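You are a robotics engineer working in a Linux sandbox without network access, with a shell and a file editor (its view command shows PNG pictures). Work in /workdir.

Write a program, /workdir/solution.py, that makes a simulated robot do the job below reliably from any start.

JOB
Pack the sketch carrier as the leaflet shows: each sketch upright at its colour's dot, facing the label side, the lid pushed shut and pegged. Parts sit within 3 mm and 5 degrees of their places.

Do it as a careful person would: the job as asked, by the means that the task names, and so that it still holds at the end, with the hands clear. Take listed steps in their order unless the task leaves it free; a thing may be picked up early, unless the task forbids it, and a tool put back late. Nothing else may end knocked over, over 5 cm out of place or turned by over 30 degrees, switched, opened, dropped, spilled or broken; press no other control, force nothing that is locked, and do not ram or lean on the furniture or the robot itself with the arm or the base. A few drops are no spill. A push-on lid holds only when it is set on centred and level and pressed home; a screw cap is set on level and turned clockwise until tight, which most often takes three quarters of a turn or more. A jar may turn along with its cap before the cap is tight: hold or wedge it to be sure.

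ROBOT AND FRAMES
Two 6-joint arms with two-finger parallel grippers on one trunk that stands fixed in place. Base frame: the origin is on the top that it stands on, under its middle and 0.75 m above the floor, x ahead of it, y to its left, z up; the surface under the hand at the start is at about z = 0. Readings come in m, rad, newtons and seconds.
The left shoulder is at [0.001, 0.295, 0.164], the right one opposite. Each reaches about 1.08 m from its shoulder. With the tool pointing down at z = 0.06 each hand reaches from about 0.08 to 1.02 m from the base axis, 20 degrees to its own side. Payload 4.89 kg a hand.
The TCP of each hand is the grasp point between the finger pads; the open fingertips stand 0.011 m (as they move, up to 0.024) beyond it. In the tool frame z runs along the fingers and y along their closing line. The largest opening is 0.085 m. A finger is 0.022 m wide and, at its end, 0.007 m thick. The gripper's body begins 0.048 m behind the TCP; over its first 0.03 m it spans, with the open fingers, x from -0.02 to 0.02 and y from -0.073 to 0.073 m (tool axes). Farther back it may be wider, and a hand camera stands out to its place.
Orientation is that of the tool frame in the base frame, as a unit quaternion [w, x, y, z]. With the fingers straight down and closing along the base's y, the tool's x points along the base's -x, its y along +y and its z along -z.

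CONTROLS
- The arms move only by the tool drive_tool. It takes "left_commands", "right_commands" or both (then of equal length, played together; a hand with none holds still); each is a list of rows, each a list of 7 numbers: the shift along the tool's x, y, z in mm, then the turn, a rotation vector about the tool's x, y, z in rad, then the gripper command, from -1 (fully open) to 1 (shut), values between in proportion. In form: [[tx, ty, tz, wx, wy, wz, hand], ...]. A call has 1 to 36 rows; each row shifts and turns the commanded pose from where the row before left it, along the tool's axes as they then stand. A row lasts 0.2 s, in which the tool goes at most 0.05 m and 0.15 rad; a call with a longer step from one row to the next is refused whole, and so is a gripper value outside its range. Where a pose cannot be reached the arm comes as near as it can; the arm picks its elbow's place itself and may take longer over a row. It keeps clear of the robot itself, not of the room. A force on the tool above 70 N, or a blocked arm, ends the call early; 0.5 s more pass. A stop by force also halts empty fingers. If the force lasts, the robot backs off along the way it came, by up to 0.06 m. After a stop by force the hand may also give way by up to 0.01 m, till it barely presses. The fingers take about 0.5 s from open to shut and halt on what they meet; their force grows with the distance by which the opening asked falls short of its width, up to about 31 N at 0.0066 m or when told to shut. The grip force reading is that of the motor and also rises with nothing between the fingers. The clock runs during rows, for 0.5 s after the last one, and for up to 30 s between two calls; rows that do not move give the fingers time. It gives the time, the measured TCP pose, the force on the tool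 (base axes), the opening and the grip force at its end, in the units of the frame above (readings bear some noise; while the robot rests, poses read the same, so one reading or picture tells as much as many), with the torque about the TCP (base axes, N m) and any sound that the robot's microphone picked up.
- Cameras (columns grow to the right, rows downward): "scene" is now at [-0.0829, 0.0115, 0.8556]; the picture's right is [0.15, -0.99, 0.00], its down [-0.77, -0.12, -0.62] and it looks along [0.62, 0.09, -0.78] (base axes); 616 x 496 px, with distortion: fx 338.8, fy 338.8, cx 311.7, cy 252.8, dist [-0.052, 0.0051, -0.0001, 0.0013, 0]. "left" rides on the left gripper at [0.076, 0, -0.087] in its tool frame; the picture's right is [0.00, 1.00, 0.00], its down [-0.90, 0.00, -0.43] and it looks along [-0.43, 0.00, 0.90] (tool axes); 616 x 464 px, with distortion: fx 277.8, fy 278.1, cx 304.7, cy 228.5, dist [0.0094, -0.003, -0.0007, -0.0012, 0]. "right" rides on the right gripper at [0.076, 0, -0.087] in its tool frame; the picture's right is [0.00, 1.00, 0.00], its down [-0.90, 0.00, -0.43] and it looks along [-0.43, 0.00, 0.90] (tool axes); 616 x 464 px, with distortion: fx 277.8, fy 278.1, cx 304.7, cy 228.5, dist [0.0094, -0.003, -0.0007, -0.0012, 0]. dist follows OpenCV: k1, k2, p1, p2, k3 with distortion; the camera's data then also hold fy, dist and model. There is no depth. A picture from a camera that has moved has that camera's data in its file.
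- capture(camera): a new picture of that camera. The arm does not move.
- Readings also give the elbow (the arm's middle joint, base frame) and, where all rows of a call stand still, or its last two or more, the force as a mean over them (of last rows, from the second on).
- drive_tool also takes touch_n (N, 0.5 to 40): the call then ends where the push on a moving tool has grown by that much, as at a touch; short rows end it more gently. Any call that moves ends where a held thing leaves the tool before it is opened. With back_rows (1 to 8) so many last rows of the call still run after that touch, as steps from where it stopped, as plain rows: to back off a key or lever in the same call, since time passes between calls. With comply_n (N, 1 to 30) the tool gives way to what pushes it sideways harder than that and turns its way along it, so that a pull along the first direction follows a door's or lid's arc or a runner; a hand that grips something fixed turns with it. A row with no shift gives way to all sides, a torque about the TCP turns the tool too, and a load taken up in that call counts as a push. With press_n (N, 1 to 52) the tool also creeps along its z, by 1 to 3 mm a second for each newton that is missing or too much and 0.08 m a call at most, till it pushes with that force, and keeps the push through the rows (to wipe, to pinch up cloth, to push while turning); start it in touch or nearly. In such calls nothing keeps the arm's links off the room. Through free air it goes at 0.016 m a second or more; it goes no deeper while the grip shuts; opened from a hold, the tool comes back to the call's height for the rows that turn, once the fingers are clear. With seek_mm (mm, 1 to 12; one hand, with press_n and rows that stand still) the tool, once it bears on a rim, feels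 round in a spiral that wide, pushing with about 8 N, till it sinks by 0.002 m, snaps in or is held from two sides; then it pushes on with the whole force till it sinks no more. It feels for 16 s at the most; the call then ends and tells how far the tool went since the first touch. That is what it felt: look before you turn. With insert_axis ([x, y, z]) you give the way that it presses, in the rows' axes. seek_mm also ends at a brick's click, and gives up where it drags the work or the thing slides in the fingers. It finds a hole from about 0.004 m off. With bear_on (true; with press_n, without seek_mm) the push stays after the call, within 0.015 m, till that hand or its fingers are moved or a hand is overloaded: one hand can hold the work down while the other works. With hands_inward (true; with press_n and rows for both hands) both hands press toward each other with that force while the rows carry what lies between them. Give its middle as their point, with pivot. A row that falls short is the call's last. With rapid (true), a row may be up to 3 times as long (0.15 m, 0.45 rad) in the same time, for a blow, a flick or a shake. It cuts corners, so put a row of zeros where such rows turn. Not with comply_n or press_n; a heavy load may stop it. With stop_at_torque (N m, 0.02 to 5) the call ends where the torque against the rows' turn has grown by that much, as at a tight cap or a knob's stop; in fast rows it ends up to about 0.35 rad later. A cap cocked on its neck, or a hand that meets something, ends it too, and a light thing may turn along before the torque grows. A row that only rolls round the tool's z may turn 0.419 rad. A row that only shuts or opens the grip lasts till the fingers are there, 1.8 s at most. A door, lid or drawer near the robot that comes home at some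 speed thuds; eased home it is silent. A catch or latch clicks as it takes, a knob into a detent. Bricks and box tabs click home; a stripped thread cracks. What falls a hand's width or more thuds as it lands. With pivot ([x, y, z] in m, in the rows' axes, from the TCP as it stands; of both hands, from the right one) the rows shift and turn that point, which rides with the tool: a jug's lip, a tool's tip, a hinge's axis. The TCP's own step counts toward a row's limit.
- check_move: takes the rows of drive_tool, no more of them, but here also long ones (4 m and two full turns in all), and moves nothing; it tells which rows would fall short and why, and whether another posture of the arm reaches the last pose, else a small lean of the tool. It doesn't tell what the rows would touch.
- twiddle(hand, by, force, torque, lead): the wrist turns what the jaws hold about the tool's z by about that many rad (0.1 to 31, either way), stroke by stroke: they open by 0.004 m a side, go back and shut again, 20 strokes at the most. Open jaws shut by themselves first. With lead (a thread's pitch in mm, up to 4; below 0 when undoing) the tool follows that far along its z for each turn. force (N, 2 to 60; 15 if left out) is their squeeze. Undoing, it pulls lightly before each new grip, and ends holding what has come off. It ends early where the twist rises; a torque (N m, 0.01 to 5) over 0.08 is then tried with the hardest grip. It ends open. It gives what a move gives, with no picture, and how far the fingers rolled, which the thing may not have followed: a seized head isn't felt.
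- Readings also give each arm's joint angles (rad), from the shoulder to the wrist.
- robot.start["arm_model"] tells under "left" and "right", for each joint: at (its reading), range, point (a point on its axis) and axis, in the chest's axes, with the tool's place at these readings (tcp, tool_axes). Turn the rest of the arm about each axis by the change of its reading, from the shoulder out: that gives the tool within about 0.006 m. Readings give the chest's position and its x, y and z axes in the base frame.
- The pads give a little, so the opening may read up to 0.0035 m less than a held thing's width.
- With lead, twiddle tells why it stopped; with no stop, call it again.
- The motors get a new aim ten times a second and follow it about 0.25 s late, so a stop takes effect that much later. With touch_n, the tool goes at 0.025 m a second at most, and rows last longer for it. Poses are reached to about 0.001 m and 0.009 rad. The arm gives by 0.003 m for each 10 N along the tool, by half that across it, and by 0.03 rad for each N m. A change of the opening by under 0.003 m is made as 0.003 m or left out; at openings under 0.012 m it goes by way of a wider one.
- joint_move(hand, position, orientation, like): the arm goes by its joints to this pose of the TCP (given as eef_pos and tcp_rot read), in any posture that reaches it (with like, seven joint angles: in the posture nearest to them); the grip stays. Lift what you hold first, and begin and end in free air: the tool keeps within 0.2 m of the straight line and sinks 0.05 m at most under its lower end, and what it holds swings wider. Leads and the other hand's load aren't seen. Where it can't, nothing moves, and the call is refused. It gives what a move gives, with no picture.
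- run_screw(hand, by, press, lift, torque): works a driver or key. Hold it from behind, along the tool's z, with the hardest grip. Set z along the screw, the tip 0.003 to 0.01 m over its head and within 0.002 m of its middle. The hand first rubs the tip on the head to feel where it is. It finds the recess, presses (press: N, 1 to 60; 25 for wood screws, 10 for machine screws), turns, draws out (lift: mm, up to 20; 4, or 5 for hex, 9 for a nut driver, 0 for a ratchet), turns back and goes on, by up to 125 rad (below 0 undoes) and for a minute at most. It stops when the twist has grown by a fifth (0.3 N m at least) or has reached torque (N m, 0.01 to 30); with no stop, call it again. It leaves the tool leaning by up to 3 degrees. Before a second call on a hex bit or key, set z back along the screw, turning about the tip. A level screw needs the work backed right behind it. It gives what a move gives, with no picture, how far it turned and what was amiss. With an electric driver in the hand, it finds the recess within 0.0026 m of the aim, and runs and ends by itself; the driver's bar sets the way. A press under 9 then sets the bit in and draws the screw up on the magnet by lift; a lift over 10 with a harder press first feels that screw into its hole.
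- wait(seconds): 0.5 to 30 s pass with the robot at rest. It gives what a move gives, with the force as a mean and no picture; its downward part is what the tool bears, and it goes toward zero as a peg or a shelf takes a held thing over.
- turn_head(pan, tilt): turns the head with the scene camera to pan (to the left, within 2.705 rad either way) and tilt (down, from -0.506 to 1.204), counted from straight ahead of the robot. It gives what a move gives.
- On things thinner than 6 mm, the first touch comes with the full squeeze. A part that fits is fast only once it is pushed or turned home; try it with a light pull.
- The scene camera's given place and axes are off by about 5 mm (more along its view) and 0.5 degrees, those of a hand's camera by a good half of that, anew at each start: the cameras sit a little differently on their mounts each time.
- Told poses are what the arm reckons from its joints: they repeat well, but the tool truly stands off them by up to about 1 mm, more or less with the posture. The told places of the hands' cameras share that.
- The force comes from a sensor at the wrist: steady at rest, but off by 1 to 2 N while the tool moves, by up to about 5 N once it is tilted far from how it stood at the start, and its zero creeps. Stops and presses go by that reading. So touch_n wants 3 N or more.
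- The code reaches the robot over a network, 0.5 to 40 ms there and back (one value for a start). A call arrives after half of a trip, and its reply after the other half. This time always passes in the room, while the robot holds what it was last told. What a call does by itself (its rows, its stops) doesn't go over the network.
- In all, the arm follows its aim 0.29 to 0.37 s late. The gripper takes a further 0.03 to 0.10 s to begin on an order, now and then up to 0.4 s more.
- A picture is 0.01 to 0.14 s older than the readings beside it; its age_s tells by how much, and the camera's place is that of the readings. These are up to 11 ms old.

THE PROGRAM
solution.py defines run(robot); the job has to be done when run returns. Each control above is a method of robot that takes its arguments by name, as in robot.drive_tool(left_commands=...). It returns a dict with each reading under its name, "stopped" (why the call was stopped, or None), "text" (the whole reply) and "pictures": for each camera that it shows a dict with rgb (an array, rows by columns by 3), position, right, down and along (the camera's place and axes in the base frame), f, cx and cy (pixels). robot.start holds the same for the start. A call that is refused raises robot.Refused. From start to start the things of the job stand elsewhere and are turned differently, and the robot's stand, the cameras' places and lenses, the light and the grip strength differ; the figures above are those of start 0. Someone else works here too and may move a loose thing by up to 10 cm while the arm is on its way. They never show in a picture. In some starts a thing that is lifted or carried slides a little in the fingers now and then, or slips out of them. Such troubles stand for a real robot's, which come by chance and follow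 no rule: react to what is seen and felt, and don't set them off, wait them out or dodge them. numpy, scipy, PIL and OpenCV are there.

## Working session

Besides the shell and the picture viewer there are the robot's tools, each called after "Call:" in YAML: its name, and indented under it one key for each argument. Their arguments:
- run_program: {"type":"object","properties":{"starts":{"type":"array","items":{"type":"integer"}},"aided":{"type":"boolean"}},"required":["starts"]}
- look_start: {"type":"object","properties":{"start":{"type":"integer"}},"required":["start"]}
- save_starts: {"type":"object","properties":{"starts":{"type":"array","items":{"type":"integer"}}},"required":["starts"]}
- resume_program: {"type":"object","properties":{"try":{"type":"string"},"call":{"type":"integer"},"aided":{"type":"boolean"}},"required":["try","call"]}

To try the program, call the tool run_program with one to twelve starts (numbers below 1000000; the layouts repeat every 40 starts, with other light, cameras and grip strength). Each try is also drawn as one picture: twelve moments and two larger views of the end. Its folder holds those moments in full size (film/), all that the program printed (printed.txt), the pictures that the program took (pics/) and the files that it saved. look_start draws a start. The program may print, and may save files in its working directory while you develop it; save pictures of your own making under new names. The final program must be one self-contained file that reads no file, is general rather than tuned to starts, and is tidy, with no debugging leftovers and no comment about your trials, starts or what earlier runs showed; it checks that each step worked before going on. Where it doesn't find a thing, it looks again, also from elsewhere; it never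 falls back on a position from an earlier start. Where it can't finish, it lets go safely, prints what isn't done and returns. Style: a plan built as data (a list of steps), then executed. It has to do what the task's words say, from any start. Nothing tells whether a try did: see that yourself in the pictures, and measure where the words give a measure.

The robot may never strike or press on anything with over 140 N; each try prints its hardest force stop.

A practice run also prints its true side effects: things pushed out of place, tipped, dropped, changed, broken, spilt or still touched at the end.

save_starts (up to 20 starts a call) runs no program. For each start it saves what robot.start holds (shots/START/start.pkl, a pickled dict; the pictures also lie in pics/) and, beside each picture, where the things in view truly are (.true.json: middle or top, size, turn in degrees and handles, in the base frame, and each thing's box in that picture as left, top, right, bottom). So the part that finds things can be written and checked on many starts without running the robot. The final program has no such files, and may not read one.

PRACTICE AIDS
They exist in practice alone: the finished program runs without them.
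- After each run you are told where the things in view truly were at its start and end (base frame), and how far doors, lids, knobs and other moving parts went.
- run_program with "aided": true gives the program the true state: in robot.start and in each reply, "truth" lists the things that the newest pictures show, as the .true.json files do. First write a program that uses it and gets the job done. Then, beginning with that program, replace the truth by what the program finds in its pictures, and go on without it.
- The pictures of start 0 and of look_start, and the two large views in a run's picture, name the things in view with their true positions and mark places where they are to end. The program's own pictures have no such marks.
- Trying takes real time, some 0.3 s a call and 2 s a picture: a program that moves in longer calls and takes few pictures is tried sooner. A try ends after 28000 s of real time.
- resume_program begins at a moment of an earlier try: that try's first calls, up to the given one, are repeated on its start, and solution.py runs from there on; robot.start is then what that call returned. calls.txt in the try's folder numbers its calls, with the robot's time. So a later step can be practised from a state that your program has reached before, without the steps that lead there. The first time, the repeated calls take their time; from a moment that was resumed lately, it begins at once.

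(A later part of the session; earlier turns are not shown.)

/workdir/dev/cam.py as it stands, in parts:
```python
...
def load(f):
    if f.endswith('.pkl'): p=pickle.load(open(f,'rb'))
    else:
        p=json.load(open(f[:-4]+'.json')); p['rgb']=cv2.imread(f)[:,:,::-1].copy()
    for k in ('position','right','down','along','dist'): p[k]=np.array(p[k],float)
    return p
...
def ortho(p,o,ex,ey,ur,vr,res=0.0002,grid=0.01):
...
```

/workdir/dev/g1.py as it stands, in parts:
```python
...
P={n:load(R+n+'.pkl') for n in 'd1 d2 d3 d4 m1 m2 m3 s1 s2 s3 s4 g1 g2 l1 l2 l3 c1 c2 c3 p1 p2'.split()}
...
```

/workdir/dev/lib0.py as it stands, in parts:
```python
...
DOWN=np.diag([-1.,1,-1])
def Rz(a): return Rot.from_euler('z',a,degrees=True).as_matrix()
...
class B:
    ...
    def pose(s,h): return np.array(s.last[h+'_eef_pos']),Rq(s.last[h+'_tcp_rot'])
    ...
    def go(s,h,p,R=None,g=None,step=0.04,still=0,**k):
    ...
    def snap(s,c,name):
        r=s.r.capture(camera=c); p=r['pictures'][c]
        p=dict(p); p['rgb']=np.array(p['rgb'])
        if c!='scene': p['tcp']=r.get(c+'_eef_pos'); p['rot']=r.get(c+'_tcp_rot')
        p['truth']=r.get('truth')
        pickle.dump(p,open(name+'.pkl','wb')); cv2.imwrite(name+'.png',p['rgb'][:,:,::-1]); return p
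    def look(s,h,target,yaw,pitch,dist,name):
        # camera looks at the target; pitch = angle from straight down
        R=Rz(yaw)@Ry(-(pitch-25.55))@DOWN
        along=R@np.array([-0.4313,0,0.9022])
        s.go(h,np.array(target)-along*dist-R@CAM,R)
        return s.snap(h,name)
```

View /workdir/dev/m.png

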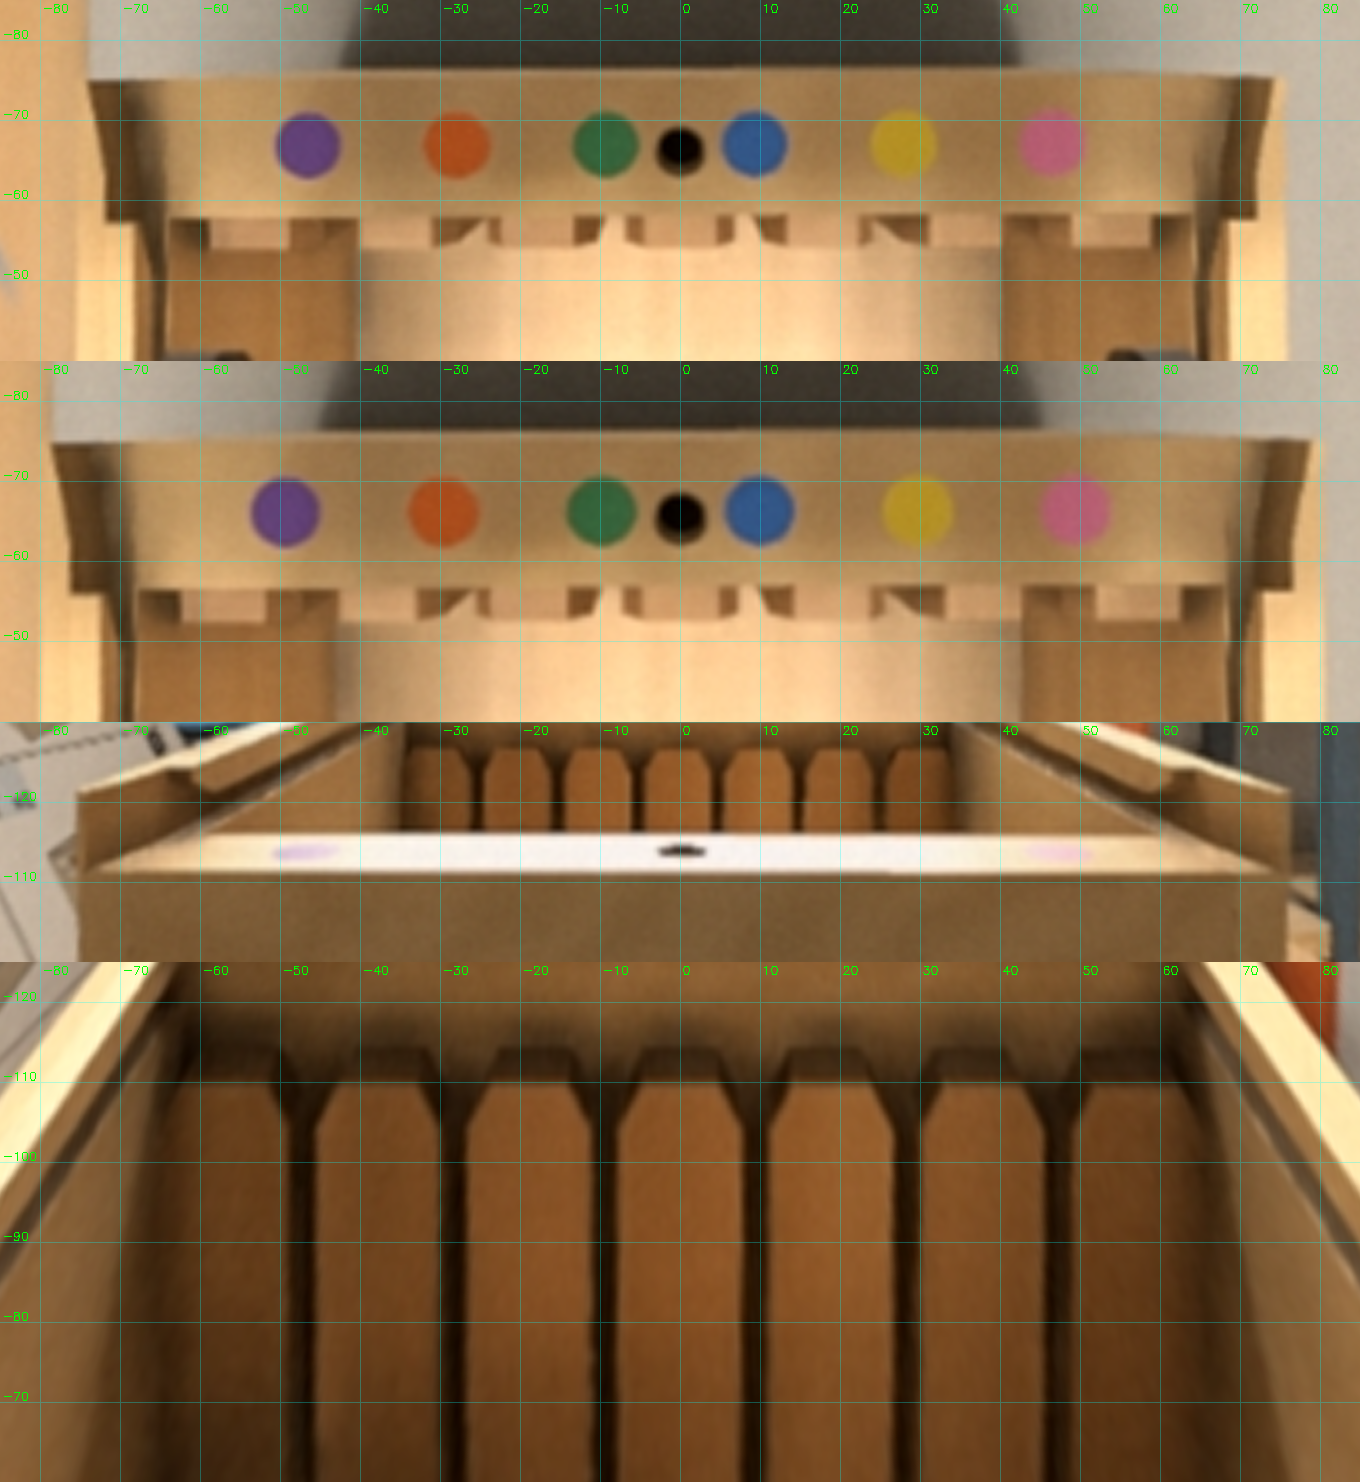

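```bash
cd /workdir; cat > dev/g2.py <<'E'
import sys; sys.path.insert(0,'dev')
from g1 import *
a=ortho(P['g1'],[0.515+0.069,0.006,0],[0,1,0],[0,0,-1],(-0.085,0.085),(-0.13,-0.09),0.000125)
b=ortho(P['g2'],[0.515+0.069,0.006,0],[0,1,0],[0,0,-1],(-0.085,0.085),(-0.13,-0.09),0.000125)
c=ortho(P['s4'],[0.515,0.006,0.12],[0,1,0],[1,0,0],(-0.085,0.085),(0.02,0.085),0.000125)
d=ortho(P['s4'],[0.515,0.006,0.108],[0,1,0],[1,0,0],(-0.085,0.085),(-0.02,0.02),0.000125)
cv2.imwrite('dev/m.png',np.vstack([a,b,c,d]))
a=ortho(P['l1'],[0.638,0.186,0.014],[1,0,0],[0,-1,0],(-0.085,0.085),(-0.085,0.085),0.0002)
b=ortho(P['l1'],[0.638,0.186,0.035],[1,0,0],[0,-1,0],(-0.04,0.04),(-0.065,0.02),0.0002)
c=ortho(P['p2'],[0.62,-0.08,0],[1,0,0],[0,0,-1],(-0.02,0.06),(-0.07,0.015),0.0002)
cv2.imwrite('dev/m2.png',np.hstack([a,np.vstack([b,c])[:a.shape[0]]]))
E
python3 dev/g2.py
```

```text
(no output)
```

View /workdir/dev/m.png

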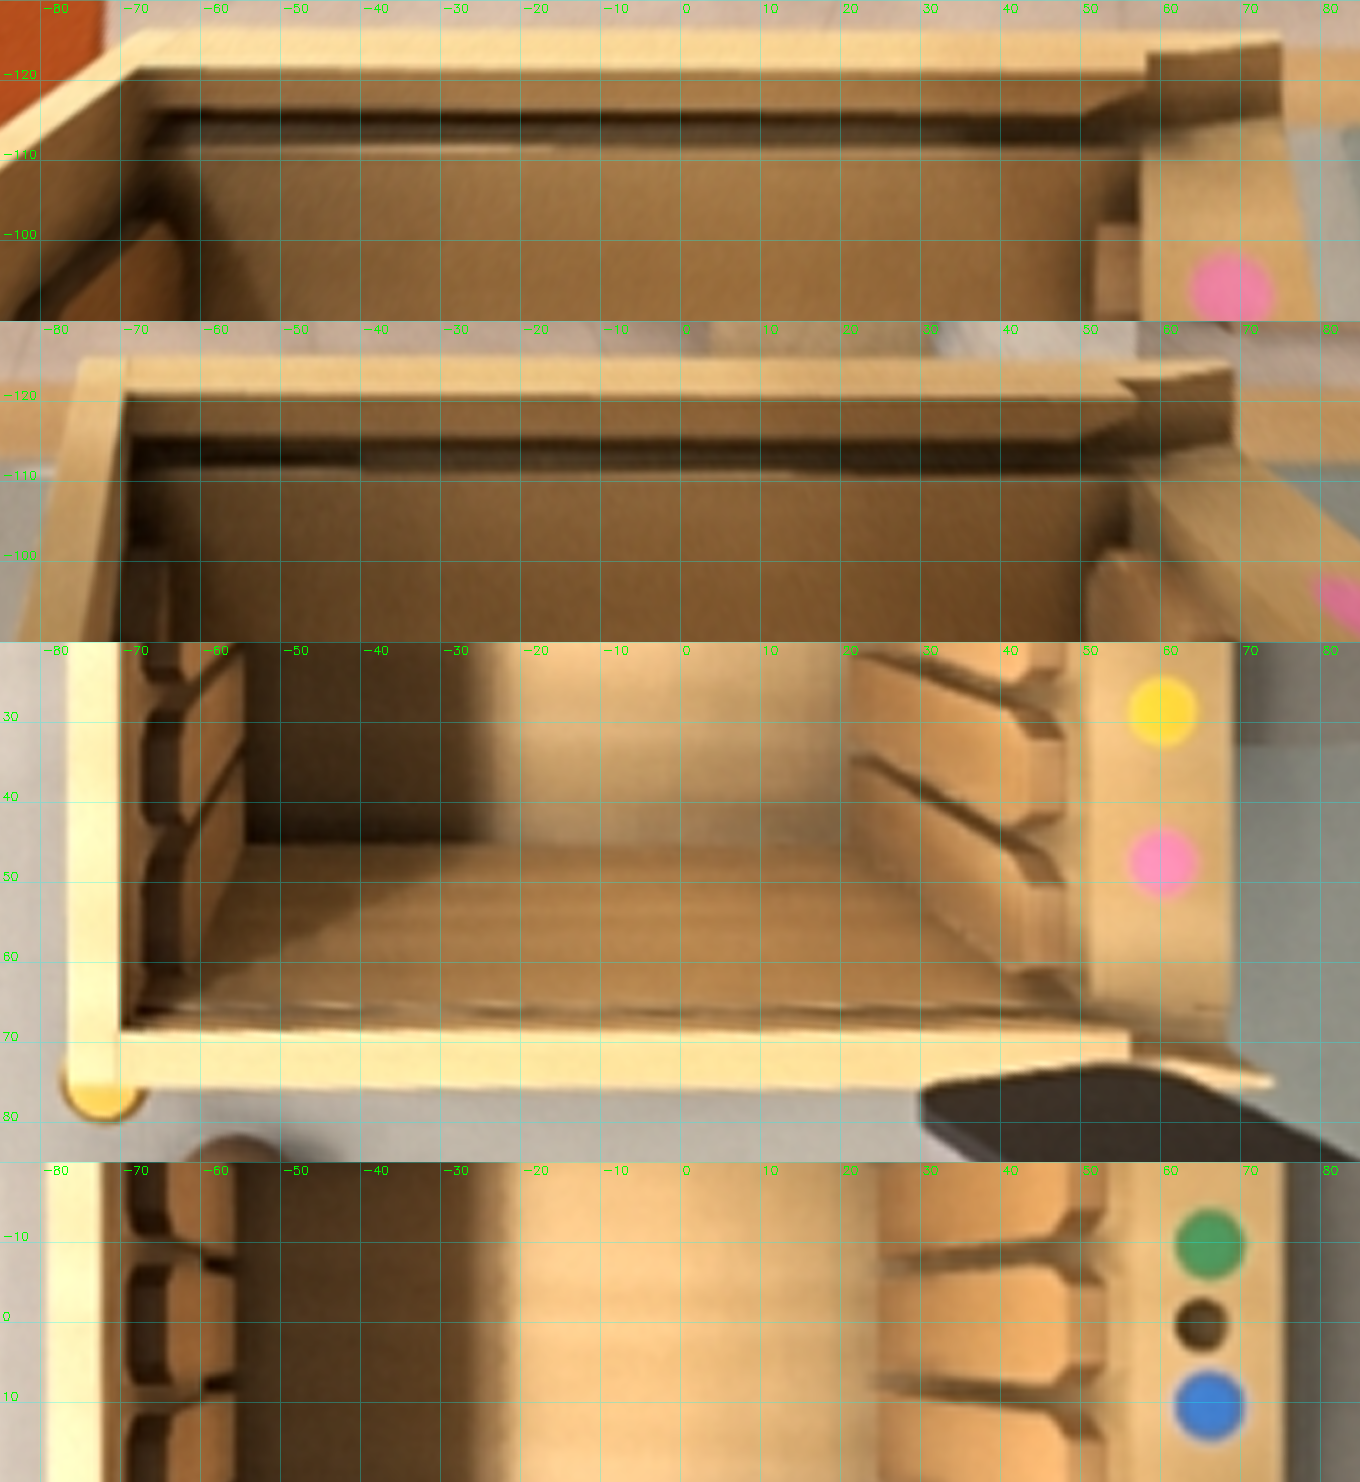

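View /workdir/dev/m2.png

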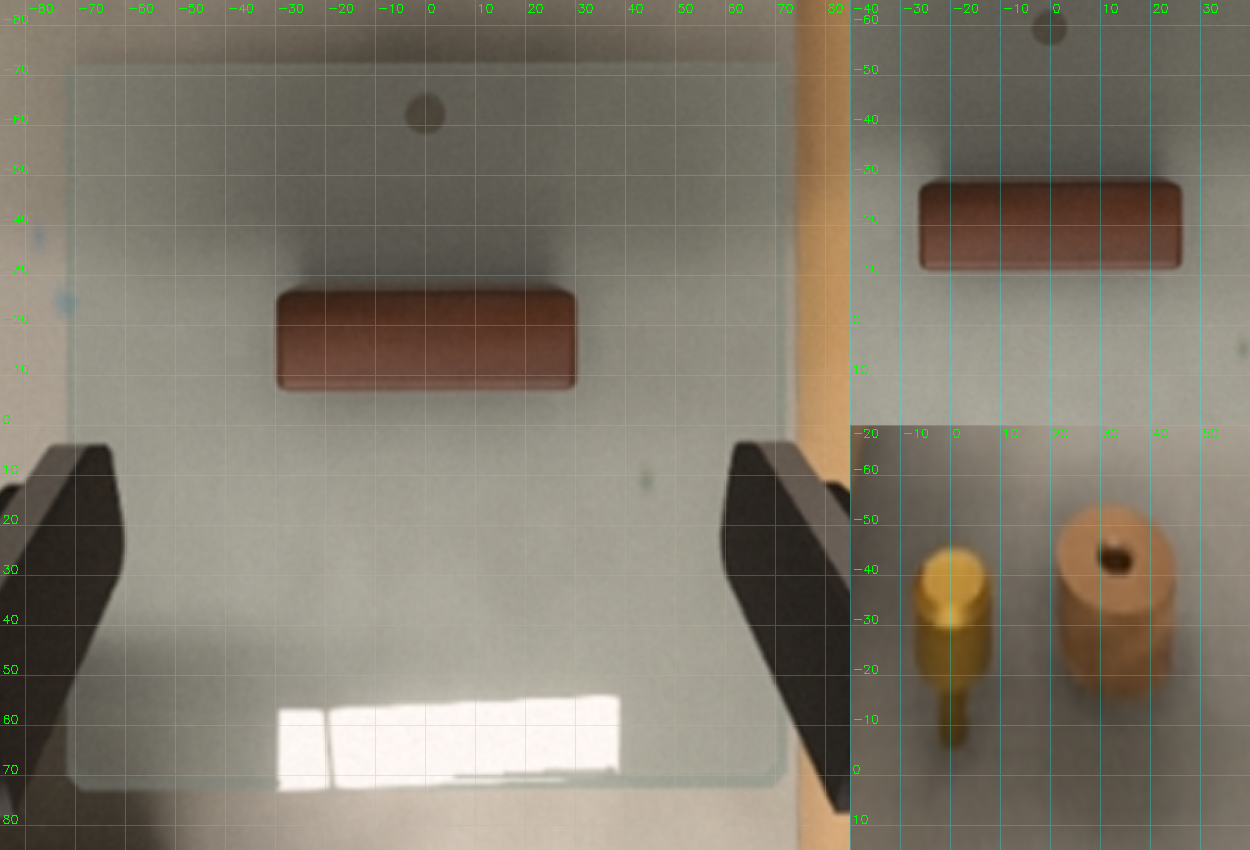

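```bash
cd /workdir; cat dev/lib0.py > solution.py; cat >> solution.py <<'E'
def run(robot):
    b=B(robot)
    h='left'
    b.go('right',[0.5,-0.45,0.4],DOWN)
    P0=np.array([0.515,0.0,0.3]);R0=Rz(-90)@DOWN
    b.go(h,P0,R0)
    def show(tag):
        q,Q=b.pose(h)
        print(tag,'tool-frame mm',np.round(R0.T@(q-P0)*1000,1),'rot',np.round(np.degrees(Rot.from_matrix(R0.T@Q).as_rotvec()),2),'F',b.last[h+'_ft_force'],b.last[h+'_wrist_torque'],b.last['clock'],b.last[h+'_joint angles'])
    def rows(r,**k):
        b.last=robot.drive_tool(left_commands=r,**k); show(str(r[0])+'x%d'%len(r))
    for i in range(2): b.last=robot.wait(seconds=0.5); show('wait')
    for i in range(3): rows([[0,0,0,0,0,0,-1]])
    rows([[0,0,0,0,0,0,-1]]*5)
    for i in range(6): rows([[0.3,0,0,0,0,0,-1]])
    for i in range(6): rows([[-0.3,0,0,0,0,0,-1]])
    for i in range(4): rows([[0,0.5,0,0,0,0,-1]])
    for i in range(4): rows([[0,-0.5,0,0,0,0,-1]])
    for i in range(4): rows([[0,0,10,0,0,0,-1]]*2)
    for i in range(4): rows([[0,0,-10,0,0,0,-1]]*2)
    for i in range(4): rows([[0,0,2,0,0,0,-1]]*2)
    for i in range(4): rows([[0,0,0,0.002,0,0,-1]])
    for i in range(4): rows([[0,0,0,-0.002,0,0,-1]])
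    for i in range(3):
        rows([[40,0,0,0,0,0,-1]]*3); b.last=robot.wait(seconds=0.5); show('wait')
        rows([[-40,0,0,0,0,0,-1]]*3); b.last=robot.wait(seconds=0.5); show('wait')
    rows([[0,0,4,0,0,0,-1]]*5,touch_n=4)
    print(b.last['text'])
    print(robot.check_move(left_commands=[[0,0,0,0,0,3,-1],[600,0,0,0,0,0,-1]]))
    # look at the left gripper from the right hand
    b.go('left',[0.62,0.1,0.3],DOWN,g=0.8,still=3)
    b.go('right',[0.62,-0.25,0.35],Rz(90)@DOWN)
    b.look('right',[0.62,0.1,0.35],90,90,0.27,'hand1')
    b.go('left',[0.62,0.1,0.3],Rz(-90)@DOWN,g=0.8,still=3)
    b.snap('right','hand2')
    b.go('left',[0.62,0.1,0.3],Rz(-90)@DOWN,g=0.1,still=3)
    b.snap('right','hand3')
    b.go('left',[0.62,0.1,0.3],Rz(-90)@DOWN,g=1,still=3)
    b.snap('right','hand4')
E
```

```text
(no output)
```

Call:
run_program:
  starts: [0]

```text
start 0: the program ran to its end; ended at 83 s after 72 calls; force stops 0; side effects: none; picture: runs/006_start0/film.png
truly, at the start (base frame, m): pink sea sketch middle [0.561, -0.22, 0.056], turned 90.0 degrees; yellow sea sketch middle [0.451, 0.355, 0.056], turned 90.0 degrees; blue sea sketch middle [0.451, -0.22, 0.056], turned 90.0 degrees; green sea sketch middle [0.561, 0.355, 0.056], turned 90.0 degrees; orange sea sketch middle [0.671, -0.22, 0.056], turned 90.0 degrees; purple sea sketch middle [0.671, 0.355, 0.056], turned 90.0 degrees; sliding lid middle [0.638, 0.186, 0.023], turned 90.0 degrees; locking peg middle [0.62, -0.08, 0.027], turned 16.0 degrees; sketch carrier middle [0.515, 0.006, 0.065], turned 90.0 degrees; sketch carrier work board middle [0.55, 0.05, 0.015], turned 90.0 degrees; sketch carrier leaflet middle [0.232, -0.02, 0.133], turned 101.0 degrees
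truly, at the end (base frame, m): pink sea sketch middle [0.561, -0.22, 0.056], turned 90.0 degrees; yellow sea sketch middle [0.451, 0.355, 0.056], turned 90.0 degrees; blue sea sketch middle [0.451, -0.22, 0.056], turned 90.0 degrees; green sea sketch middle [0.561, 0.355, 0.056], turned 90.0 degrees; orange sea sketch middle [0.671, -0.22, 0.056], turned 90.0 degrees; purple sea sketch middle [0.671, 0.355, 0.056], turned 90.0 degrees; sliding lid middle [0.638, 0.186, 0.023], turned 90.0 degrees; sketch carrier middle [0.515, 0.006, 0.065], turned 90.0 degrees; sketch carrier work board middle [0.55, 0.05, 0.015], turned 90.0 degrees
0.527, 0.276, 0.0, 1.415, 1.688, 1.571, -1.042]
[0, 0, 4, 0, 0, 0, -1]x5 tool-frame mm [ 0.3  0.4 35.6] rot [ 0.08  0.08 -0.08] F [0.3, 0.7, 0.3] [-0.09, 0.04, 0.0] 66.4 [0.527, 0.283, 0.0, 1.454, 1.735, 1.571, -1.044]
clock: 66.4
left_eef_pos: [0.5154, 0.0003, 0.2644]
left_tcp_rot: [-0.001, 0.707, 0.708, 0.0]
left_ft_force: [0.3, 0.7, 0.3]
left_wrist_torque: [-0.09, 0.04, 0.0]
left_finger_gap: 0.0853
left_grasp_force: 0.1
left_joint angles: [0.527, 0.283, 0.0, 1.454, 1.735, 1.571, -1.044]
left_elbow: [0.1589, 0.354, 0.5721]
right_eef_pos: [0.5001, -0.45, 0.3997]
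right_tcp_rot: [0.0, 0.0, 1.0, 0.0]
right_ft_force: [0.2, 1.3, -0.9]
right_wrist_torque: [-0.16, 0.03, -0.01]
right_finger_gap: 0.0853
right_grasp_force: 0.2
right_joint angles: [-0.377, -0.159, 0.0, 1.581, 1.422, 1.571, -0.377]
right_elbow: [0.0001, -0.3891, 0.5839]
left joints allow a turn about the tool's z of: [1.92, -4.014]
chest position: [-0.0001, 0.0001, 0.1638]
chest axes: [[1.0, 0.0, 0.0], [0.0, 1.0, 0.0], [0.0, 0.0, 1.0]]
head pan, tilt: [0.148, 0.895]
{'stopped': None, 'text': 'left hand would fall short: row 1, 2 (row 1: joint 6 at its end (1 is at the shoulder); short by 0.001 m and 0.995 rad; no clear posture reaches the last pose from here)', 'left hand would fall short': 'row 1, 2 (row 1: joint 6 at its end (1 is at the shoulder); short by 0.001 m and 0.995 rad; no clear posture reaches the last pose from here)', 'pictures': {}}
left go [0.62 0.1  0.3 ] err mm [ 0.3  0.1 -0.4] rot [0.11 0.   0.11] F [0.2, 0.1, 1.3] gap 0.0088 0.0 stop None t 70.3 [] J [0.311, 0.335, 0.0, 1.297, 1.632, 1.573, 0.312]
right go [ 0.62 -0.25  0.35] err mm [ 0.1 -0.1  1. ] rot [ 0.08  0.24 -0.16] F [0.1, 0.4, -0.7] gap 0.0853 0.1 stop None t 73.6 [] J [0.063, 0.187, 0.0, 1.353, 1.534, 1.569, -1.504]
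right go [ 0.62   -0.0587  0.381 ] err mm [-0.5 -0.8 -0.1] rot [-0.33 -0.39 -0.15] F [-2.4, 0.4, -0.5] gap 0.0853 0.0 stop None t 76.2 [] J [0.016, 0.192, 0.0, 1.632, 1.866, 0.452, -1.534]
left go [0.62 0.1  0.3 ] err mm [ 0.3 -0.5 -0.5] rot [-0.16 -0.   -0.08] F [0.2, 0.4, 0.7] gap 0.0088 0.1 stop None t 80.1 [] J [0.309, 0.335, 0.0, 1.297, 1.634, 1.569, -1.264]
left go [0.62 0.1  0.3 ] err mm [ 0.2  0.4 -0.7] rot [-0.16 -0.   -0.08] F [-0.4, 0.3, 0.3] gap 0.038 0.1 stop None t 81.7 [] J [0.309, 0.333, 0.0, 1.299, 1.634, 1.569, -1.264]
left go [0.62 0.1  0.3 ] err mm [-0.9  0.2  0.4] rot [-0.16 -0.   -0.08] F [-0.9, 0.6, 0.6] gap 0.0 24.8 stop None t 83.2 [] J [0.309, 0.332, 0.0, 1.3, 1.632, 1.569, -1.264]
```

```bash
cd /workdir; head -66 runs/006_start0/printed.txt | sed 's/tool-frame mm//' | cut -c1-170; python3 - <<'E'
import sys; sys.path.insert(0,'dev')
from cam import *
o=[]
for n in '1234':
    p=load(f'runs/006_start0/hand{n}.pkl')
    o.append(ortho(p,[0.62,0.1,0.3],[1,0,0],[0,0,-1],(-0.11,0.11),(-0.16,0.04),0.0003))
cv2.imwrite('dev/m.png',np.vstack([np.hstack(o[:2]),np.hstack(o[2:])]))
E
```

```text
right go [ 0.5  -0.45  0.4 ] err mm [-0.2 -0.2 -0.3] rot [ 0.23 -0.11  0.  ] F [-0.1, 0.8, -0.7] gap 0.0853 0.0 stop None t 1.6 [] J [-0.379, -0.161, 0.0, 1.583, 1.422, 1
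left go [0.515 0.    0.3  ] err mm [-0.1  0.1  0.5] rot [-0.    0.16 -0.  ] F [0.5, 0.4, 1.2] gap 0.0853 0.0 stop None t 4.9 [] J [0.527, 0.272, 0.0, 1.379, 1.649, 1.571,
wait  [ 0.1 -0.1 -0.4] rot [ 0.08  0.08 -0.16] F [0.4, 0.5, 1.3] [-0.06, 0.04, -0.01] 5.9 [0.527, 0.272, 0.0, 1.377, 1.646, 1.571, -1.042]
wait  [ 0.1 -0.1 -0.5] rot [ 0.08  0.08 -0.16] F [0.6, 0.4, 1.4] [-0.05, 0.07, -0.01] 6.9 [0.527, 0.272, 0.0, 1.377, 1.646, 1.571, -1.042]
[0, 0, 0, 0, 0, 0, -1]x1  [ 0.1 -0.1 -0.5] rot [ 0.08  0.08 -0.16] F [0.5, 0.5, 1.5] [-0.07, 0.06, -0.01] 7.9 [0.527, 0.272, 0.0, 1.377, 1.646, 1.571, -1.042]
[0, 0, 0, 0, 0, 0, -1]x1  [ 0.1 -0.1 -0.5] rot [ 0.08  0.08 -0.16] F [0.4, 0.7, 1.4] [-0.08, 0.05, -0.01] 8.8 [0.527, 0.272, 0.0, 1.377, 1.646, 1.571, -1.042]
[0, 0, 0, 0, 0, 0, -1]x1  [ 0.1 -0.1 -0.5] rot [ 0.08  0.08 -0.16] F [0.3, 0.3, 1.4] [-0.04, 0.03, -0.01] 9.7 [0.527, 0.272, 0.0, 1.377, 1.646, 1.571, -1.042]
[0, 0, 0, 0, 0, 0, -1]x5  [ 0.1 -0.1 -0.5] rot [ 0.08  0.08 -0.16] F [0.5, 0.6, 1.3] [-0.07, 0.06, -0.01] 11.4 [0.527, 0.272, 0.0, 1.377, 1.646, 1.571, -1.042]
[0.3, 0, 0, 0, 0, 0, -1]x1  [ 0.1 -0.1 -0.5] rot [ 0.08  0.08 -0.16] F [0.4, 0.3, 1.5] [-0.03, 0.05, -0.01] 12.3 [0.527, 0.272, 0.0, 1.377, 1.646, 1.571, -1.042]
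[0.3, 0, 0, 0, 0, 0, -1]x1  [ 1.3  0.  -0.6] rot [ 0.08  0.08 -0.16] F [0.3, -0.2, 0.9] [0.04, 0.04, -0.02] 13.2 [0.525, 0.271, 0.0, 1.379, 1.648, 1.571, -1.044]
[0.3, 0, 0, 0, 0, 0, -1]x1  [ 1.2  0.  -0.5] rot [ 0.08  0.08 -0.16] F [0.2, -0.2, 1.1] [0.03, 0.02, -0.01] 14.2 [0.525, 0.271, 0.0, 1.379, 1.648, 1.571, -1.044]
[0.3, 0, 0, 0, 0, 0, -1]x1  [ 1.3  0.  -0.5] rot [ 0.08  0.08 -0.16] F [0.2, -0.3, 1.0] [0.04, 0.02, -0.01] 15.1 [0.525, 0.271, 0.0, 1.379, 1.648, 1.571, -1.044]
[0.3, 0, 0, 0, 0, 0, -1]x1  [ 1.3  0.  -0.5] rot [ 0.08  0.08 -0.16] F [0.1, -0.2, 1.3] [0.03, 0.01, -0.02] 16.0 [0.525, 0.271, 0.0, 1.379, 1.648, 1.571, -1.044]
[0.3, 0, 0, 0, 0, 0, -1]x1  [ 2.1  0.  -0.4] rot [ 0.08  0.08 -0.16] F [0.6, 0.3, 0.8] [-0.03, 0.08, -0.01] 16.9 [0.525, 0.269, 0.0, 1.382, 1.648, 1.571, -1.045]
[-0.3, 0, 0, 0, 0, 0, -1]x1  [ 2.1 -0.1 -0.4] rot [ 0.08  0.08 -0.16] F [0.5, 0.3, 0.8] [-0.05, 0.07, -0.02] 17.8 [0.525, 0.269, 0.0, 1.382, 1.648, 1.571, -1.045]
[-0.3, 0, 0, 0, 0, 0, -1]x1  [ 1.3  0.  -0.4] rot [ 0.08  0.08 -0.16] F [0.2, 0.4, -0.1] [-0.04, 0.03, 0.0] 18.8 [0.525, 0.271, 0.0, 1.379, 1.648, 1.571, -1.044]
[-0.3, 0, 0, 0, 0, 0, -1]x1  [ 1.3  0.  -0.4] rot [ 0.08  0.08 -0.16] F [0.4, 0.4, 0.0] [-0.04, 0.06, -0.01] 19.7 [0.525, 0.271, 0.0, 1.379, 1.648, 1.571, -1.044]
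[-0.3, 0, 0, 0, 0, 0, -1]x1  [ 1.3  0.  -0.4] rot [ 0.08  0.08 -0.16] F [0.5, 0.5, -0.3] [-0.06, 0.07, -0.01] 20.6 [0.525, 0.271, 0.0, 1.379, 1.648, 1.571, -1.044]
[-0.3, 0, 0, 0, 0, 0, -1]x1  [ 1.3  0.  -0.4] rot [ 0.08  0.08 -0.16] F [0.3, 0.2, 0.0] [-0.02, 0.04, 0.0] 21.5 [0.525, 0.271, 0.0, 1.379, 1.648, 1.571, -1.044]
[-0.3, 0, 0, 0, 0, 0, -1]x1  [-0.1  0.1 -0.2] rot [ 0.08  0.08 -0.16] F [0.1, 0.5, 0.5] [-0.05, 0.0, -0.01] 22.4 [0.527, 0.272, 0.0, 1.377, 1.648, 1.571, -1.042]
[0, 0.5, 0, 0, 0, 0, -1]x1  [-0.   0.1 -0.3] rot [ 0.08  0.08 -0.16] F [-0.5, 0.4, -0.3] [-0.02, -0.08, -0.01] 23.3 [0.527, 0.272, 0.0, 1.377, 1.648, 1.571, -1.042]
[0, 0.5, 0, 0, 0, 0, -1]x1  [ 0.2  1.1 -0.3] rot [ 0.08  0.08 -0.16] F [-0.5, 0.1, 0.7] [0.0, -0.08, -0.01] 24.3 [0.525, 0.274, 0.0, 1.375, 1.646, 1.571, -1.044]
[0, 0.5, 0, 0, 0, 0, -1]x1  [ 0.1  1.  -0.3] rot [ 0.08  0.08 -0.16] F [-0.5, 0.0, 0.6] [0.02, -0.07, -0.02] 25.2 [0.525, 0.274, 0.0, 1.375, 1.646, 1.571, -1.044]
[0, 0.5, 0, 0, 0, 0, -1]x1  [ 0.4  2.2 -0.2] rot [ 0.08  0.08 -0.16] F [-0.4, 0.0, 0.6] [0.02, -0.07, -0.01] 26.1 [0.525, 0.276, 0.0, 1.374, 1.646, 1.571, -1.044]
[0, -0.5, 0, 0, 0, 0, -1]x1  [ 0.4  2.1 -0.2] rot [ 0.08  0.08 -0.16] F [-0.4, -0.5, 0.8] [0.08, -0.06, -0.02] 27.0 [0.525, 0.276, 0.0, 1.374, 1.646, 1.571, -1.044]
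[0, -0.5, 0, 0, 0, 0, -1]x1  [ 0.2  1.2 -0.1] rot [ 0.08  0.08 -0.16] F [0.0, 0.0, 0.6] [0.01, 0.01, -0.01] 27.9 [0.527, 0.274, 0.0, 1.375, 1.646, 1.571, -1.044]
[0, -0.5, 0, 0, 0, 0, -1]x1  [ 0.2  1.2 -0.1] rot [ 0.08  0.08 -0.16] F [0.1, 0.4, 0.8] [-0.05, 0.01, 0.0] 28.9 [0.525, 0.274, 0.0, 1.375, 1.646, 1.571, -1.044]
[0, -0.5, 0, 0, 0, 0, -1]x1  [0.2 0.1 0. ] rot [ 0.08  0.08 -0.16] F [0.2, 0.8, 1.0] [-0.11, 0.03, 0.0] 29.8 [0.527, 0.272, 0.0, 1.377, 1.648, 1.571, -1.042]
[0, 0, 10, 0, 0, 0, -1]x2  [ 0.2 -0.1 19.7] rot [ 0.08  0.08 -0.16] F [0.4, -0.4, 0.9] [0.07, 0.06, 0.02] 30.9 [0.527, 0.278, 0.0, 1.422, 1.696, 1.571, -1.042]
[0, 0, 10, 0, 0, 0, -1]x2  [ 0.3  0.1 39.9] rot [ 0.08  0.08 -0.16] F [0.2, 1.3, 1.2] [-0.18, 0.03, 0.0] 32.0 [0.527, 0.284, 0.0, 1.464, 1.745, 1.571, -1.042]
[0, 0, 10, 0, 0, 0, -1]x2  [ 0.  -0.1 59.4] rot [ 0.08  0.08 -0.16] F [0.8, 0.1, 0.2] [-0.01, 0.11, 0.0] 33.1 [0.527, 0.293, 0.0, 1.503, 1.794, 1.571, -1.042]
[0, 0, 10, 0, 0, 0, -1]x2  [ 0.2  0.1 79.3] rot [ 0.08  0.08 -0.16] F [0.0, -0.3, 1.2] [0.05, 0.0, 0.01] 34.2 [0.527, 0.305, 0.0, 1.541, 1.843, 1.571, -1.042]
[0, 0, -10, 0, 0, 0, -1]x2  [ 0.4 -0.1 59.7] rot [ 0.08  0.08 -0.16] F [0.0, -0.6, -0.6] [0.09, -0.02, 0.0] 35.4 [0.527, 0.293, 0.0, 1.504, 1.796, 1.571, -1.042]
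[0, 0, -10, 0, 0, 0, -1]x2  [ 0.1 -0.2 39.8] rot [ 0.08  0.08 -0.16] F [0.5, 0.7, -0.2] [-0.08, 0.08, -0.02] 36.5 [0.527, 0.284, 0.0, 1.466, 1.747, 1.571, -1.042]
[0, 0, -10, 0, 0, 0, -1]x2  [ 0.3 -0.3 19.8] rot [ 0.08  0.08 -0.16] F [0.2, 0.1, 0.3] [-0.01, 0.04, -0.02] 37.6 [0.527, 0.276, 0.0, 1.422, 1.698, 1.571, -1.042]
[0, 0, -10, 0, 0, 0, -1]x2  [ 0.4 -0.2  0. ] rot [ 0.08  0.08 -0.16] F [0.4, -0.2, -0.1] [0.03, 0.06, -0.02] 38.7 [0.527, 0.272, 0.0, 1.379, 1.648, 1.571, -1.042]
[0, 0, 2, 0, 0, 0, -1]x2  [ 0.3 -0.2  3.6] rot [ 0.08  0.08 -0.16] F [0.2, 0.4, 1.0] [-0.07, 0.03, 0.01] 39.8 [0.527, 0.272, 0.0, 1.388, 1.656, 1.571, -1.042]
[0, 0, 2, 0, 0, 0, -1]x2  [ 0.3 -0.1  7.5] rot [ 0.08  0.08 -0.16] F [-0.2, 0.2, 1.1] [-0.03, -0.04, -0.01] 40.9 [0.527, 0.274, 0.0, 1.395, 1.667, 1.571, -1.042]
[0, 0, 2, 0, 0, 0, -1]x2  [ 0.4 -0.1 11.8] rot [ 0.08  0.08 -0.16] F [-0.2, 0.4, 0.2] [-0.05, -0.03, 0.0] 42.1 [0.527, 0.274, 0.0, 1.405, 1.677, 1.571, -1.042]
[0, 0, 2, 0, 0, 0, -1]x2  [ 0.2 -0.2 15.7] rot [ 0.08  0.08 -0.16] F [-0.1, 0.6, 0.8] [-0.08, -0.03, 0.0] 43.2 [0.527, 0.276, 0.0, 1.414, 1.686, 1.571, -1.042]
[0, 0, 0, 0.002, 0, 0, -1]x1  [ 0.2 -0.3 15.7] rot [ 0.08  0.08 -0.16] F [0.2, 0.6, 1.1] [-0.08, 0.02, 0.01] 44.1 [0.527, 0.276, 0.0, 1.414, 1.688, 1.571, -1.042]
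[0, 0, 0, 0.002, 0, 0, -1]x1  [ 0.3 -0.3 15.7] rot [ 0.08  0.08 -0.16] F [-0.4, 0.8, 1.2] [-0.11, -0.07, -0.01] 45.0 [0.527, 0.276, 0.0, 1.414, 1.688, 1.571, -1.042]
[0, 0, 0, 0.002, 0, 0, -1]x1  [ 0.2 -0.3 15.7] rot [ 0.08  0.08 -0.16] F [-0.4, 0.7, 0.6] [-0.08, -0.06, 0.0] 45.9 [0.527, 0.276, 0.0, 1.414, 1.688, 1.571, -1.042]
[0, 0, 0, 0.002, 0, 0, -1]x1  [ 0.3 -0.3 15.8] rot [ 0.65  0.   -0.16] F [-0.2, 0.8, 1.1] [-0.12, -0.04, 0.01] 46.9 [0.525, 0.279, 0.0, 1.408, 1.677, 1.566, -1.045]
[0, 0, 0, -0.002, 0, 0, -1]x1  [ 0.3 -0.2 15.7] rot [ 0.65  0.   -0.16] F [-0.5, 1.1, 1.2] [-0.16, -0.08, 0.01] 47.8 [0.525, 0.279, 0.0, 1.408, 1.677, 1.566, -1.045]
[0, 0, 0, -0.002, 0, 0, -1]x1  [ 0.2 -0.3 15.6] rot [ 0.08  0.08 -0.16] F [0.3, 0.0, 0.5] [-0.02, 0.06, 0.01] 48.7 [0.527, 0.276, 0.0, 1.414, 1.688, 1.571, -1.042]
[0, 0, 0, -0.002, 0, 0, -1]x1  [ 0.3 -0.3 15.7] rot [ 0.08  0.08 -0.16] F [0.3, 0.2, 0.7] [-0.04, 0.05, 0.01] 49.6 [0.527, 0.276, 0.0, 1.414, 1.688, 1.571, -1.042]
[0, 0, 0, -0.002, 0, 0, -1]x1  [ 0.3 -0.3 15.7] rot [ 0.08  0.08 -0.16] F [0.4, -0.1, 0.4] [0.01, 0.06, 0.0] 50.5 [0.527, 0.276, 0.0, 1.414, 1.688, 1.571, -1.042]
[40, 0, 0, 0, 0, 0, -1]x3  [120.4  -0.6  16. ] rot [ 0.08 -0.08 -0.08] F [0.9, 1.0, 0.3] [-0.13, 0.11, -0.03] 51.8 [0.333, 0.096, 0.0, 1.632, 1.726, 1.569, -1.236]
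wait  [120.3  -0.5  16. ] rot [ 0.08  0.08 -0.08] F [0.2, 0.8, 0.1] [-0.1, 0.01, -0.01] 52.9 [0.335, 0.096, 0.0, 1.63, 1.724, 1.573, -1.236]
[-40, 0, 0, 0, 0, 0, -1]x3  [-0.3 -0.1 15.8] rot [ 0.08  0.24 -0.08] F [0.3, 1.6, 0.5] [-0.22, 0.06, -0.01] 54.3 [0.529, 0.278, 0.0, 1.412, 1.686, 1.573, -1.042]
wait  [ 0.2  0.  15.6] rot [ 0.08  0.08 -0.08] F [0.7, 1.5, 0.4] [-0.23, 0.11, -0.01] 55.3 [0.527, 0.276, 0.0, 1.414, 1.688, 1.571, -1.042]
[40, 0, 0, 0, 0, 0, -1]x3  [119.8  -0.4  15.7] rot [ 0.08 -0.08 -0.16] F [-0.1, 1.6, 0.6] [-0.21, -0.03, -0.03] 56.7 [0.333, 0.096, 0.0, 1.628, 1.724, 1.569, -1.236]
wait  [119.7  -0.3  15.7] rot [ 0.08  0.08 -0.08] F [-0.2, 1.4, 0.5] [-0.2, -0.05, -0.04] 57.7 [0.335, 0.098, 0.0, 1.627, 1.723, 1.573, -1.234]
[-40, 0, 0, 0, 0, 0, -1]x3  [ 0.  -0.2 15.7] rot [ 0.08  0.24 -0.16] F [-0.1, 0.8, 0.9] [-0.1, -0.01, 0.0] 59.0 [0.529, 0.278, 0.0, 1.412, 1.684, 1.574, -1.042]
wait  [ 0.  -0.1 15.8] rot [ 0.08  0.08 -0.16] F [0.1, 0.8, 1.0] [-0.11, 0.02, -0.01] 60.0 [0.527, 0.276, 0.0, 1.414, 1.688, 1.571, -1.042]
[40, 0, 0, 0, 0, 0, -1]x3  [120.4  -0.3  15.7] rot [ 0.08 -0.08 -0.08] F [0.4, 0.6, 0.7] [-0.09, 0.07, -0.01] 61.3 [0.333, 0.096, 0.0, 1.63, 1.726, 1.569, -1.236]
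wait  [120.2  -0.2  15.6] rot [ 0.08  0.08 -0.08] F [0.1, 0.2, 0.5] [-0.05, 0.01, -0.01] 62.3 [0.335, 0.098, 0.0, 1.628, 1.723, 1.573, -1.234]
[-40, 0, 0, 0, 0, 0, -1]x3  [ 0.3 -0.2 16.1] rot [ 0.16  0.32 -0.16] F [-0.5, 0.5, 0.8] [-0.09, -0.08, 0.0] 63.6 [0.529, 0.278, 0.0, 1.412, 1.686, 1.574, -1.042]
wait  [ 0.4 -0.3 16.1] rot [ 0.08  0.08 -0.08] F [-0.5, 1.0, 1.2] [-0.16, -0.07, -0.01] 64.7 [0.527, 0.276, 0.0, 1.415, 1.688, 1.571, -1.042]
[0, 0, 4, 0, 0, 0, -1]x5  [ 0.3  0.4 35.6] rot [ 0.08  0.08 -0.08] F [0.3, 0.7, 0.3] [-0.09, 0.04, 0.0] 66.4 [0.527, 0.283, 0.0, 1.454, 1.735, 1.571, -1.044]
clock: 66.4
left_eef_pos: [0.5154, 0.0003, 0.2644]
left_tcp_rot: [-0.001, 0.707, 0.708, 0.0]
left_ft_force: [0.3, 0.7, 0.3]
left_wrist_torque: [-0.09, 0.04, 0.0]
```

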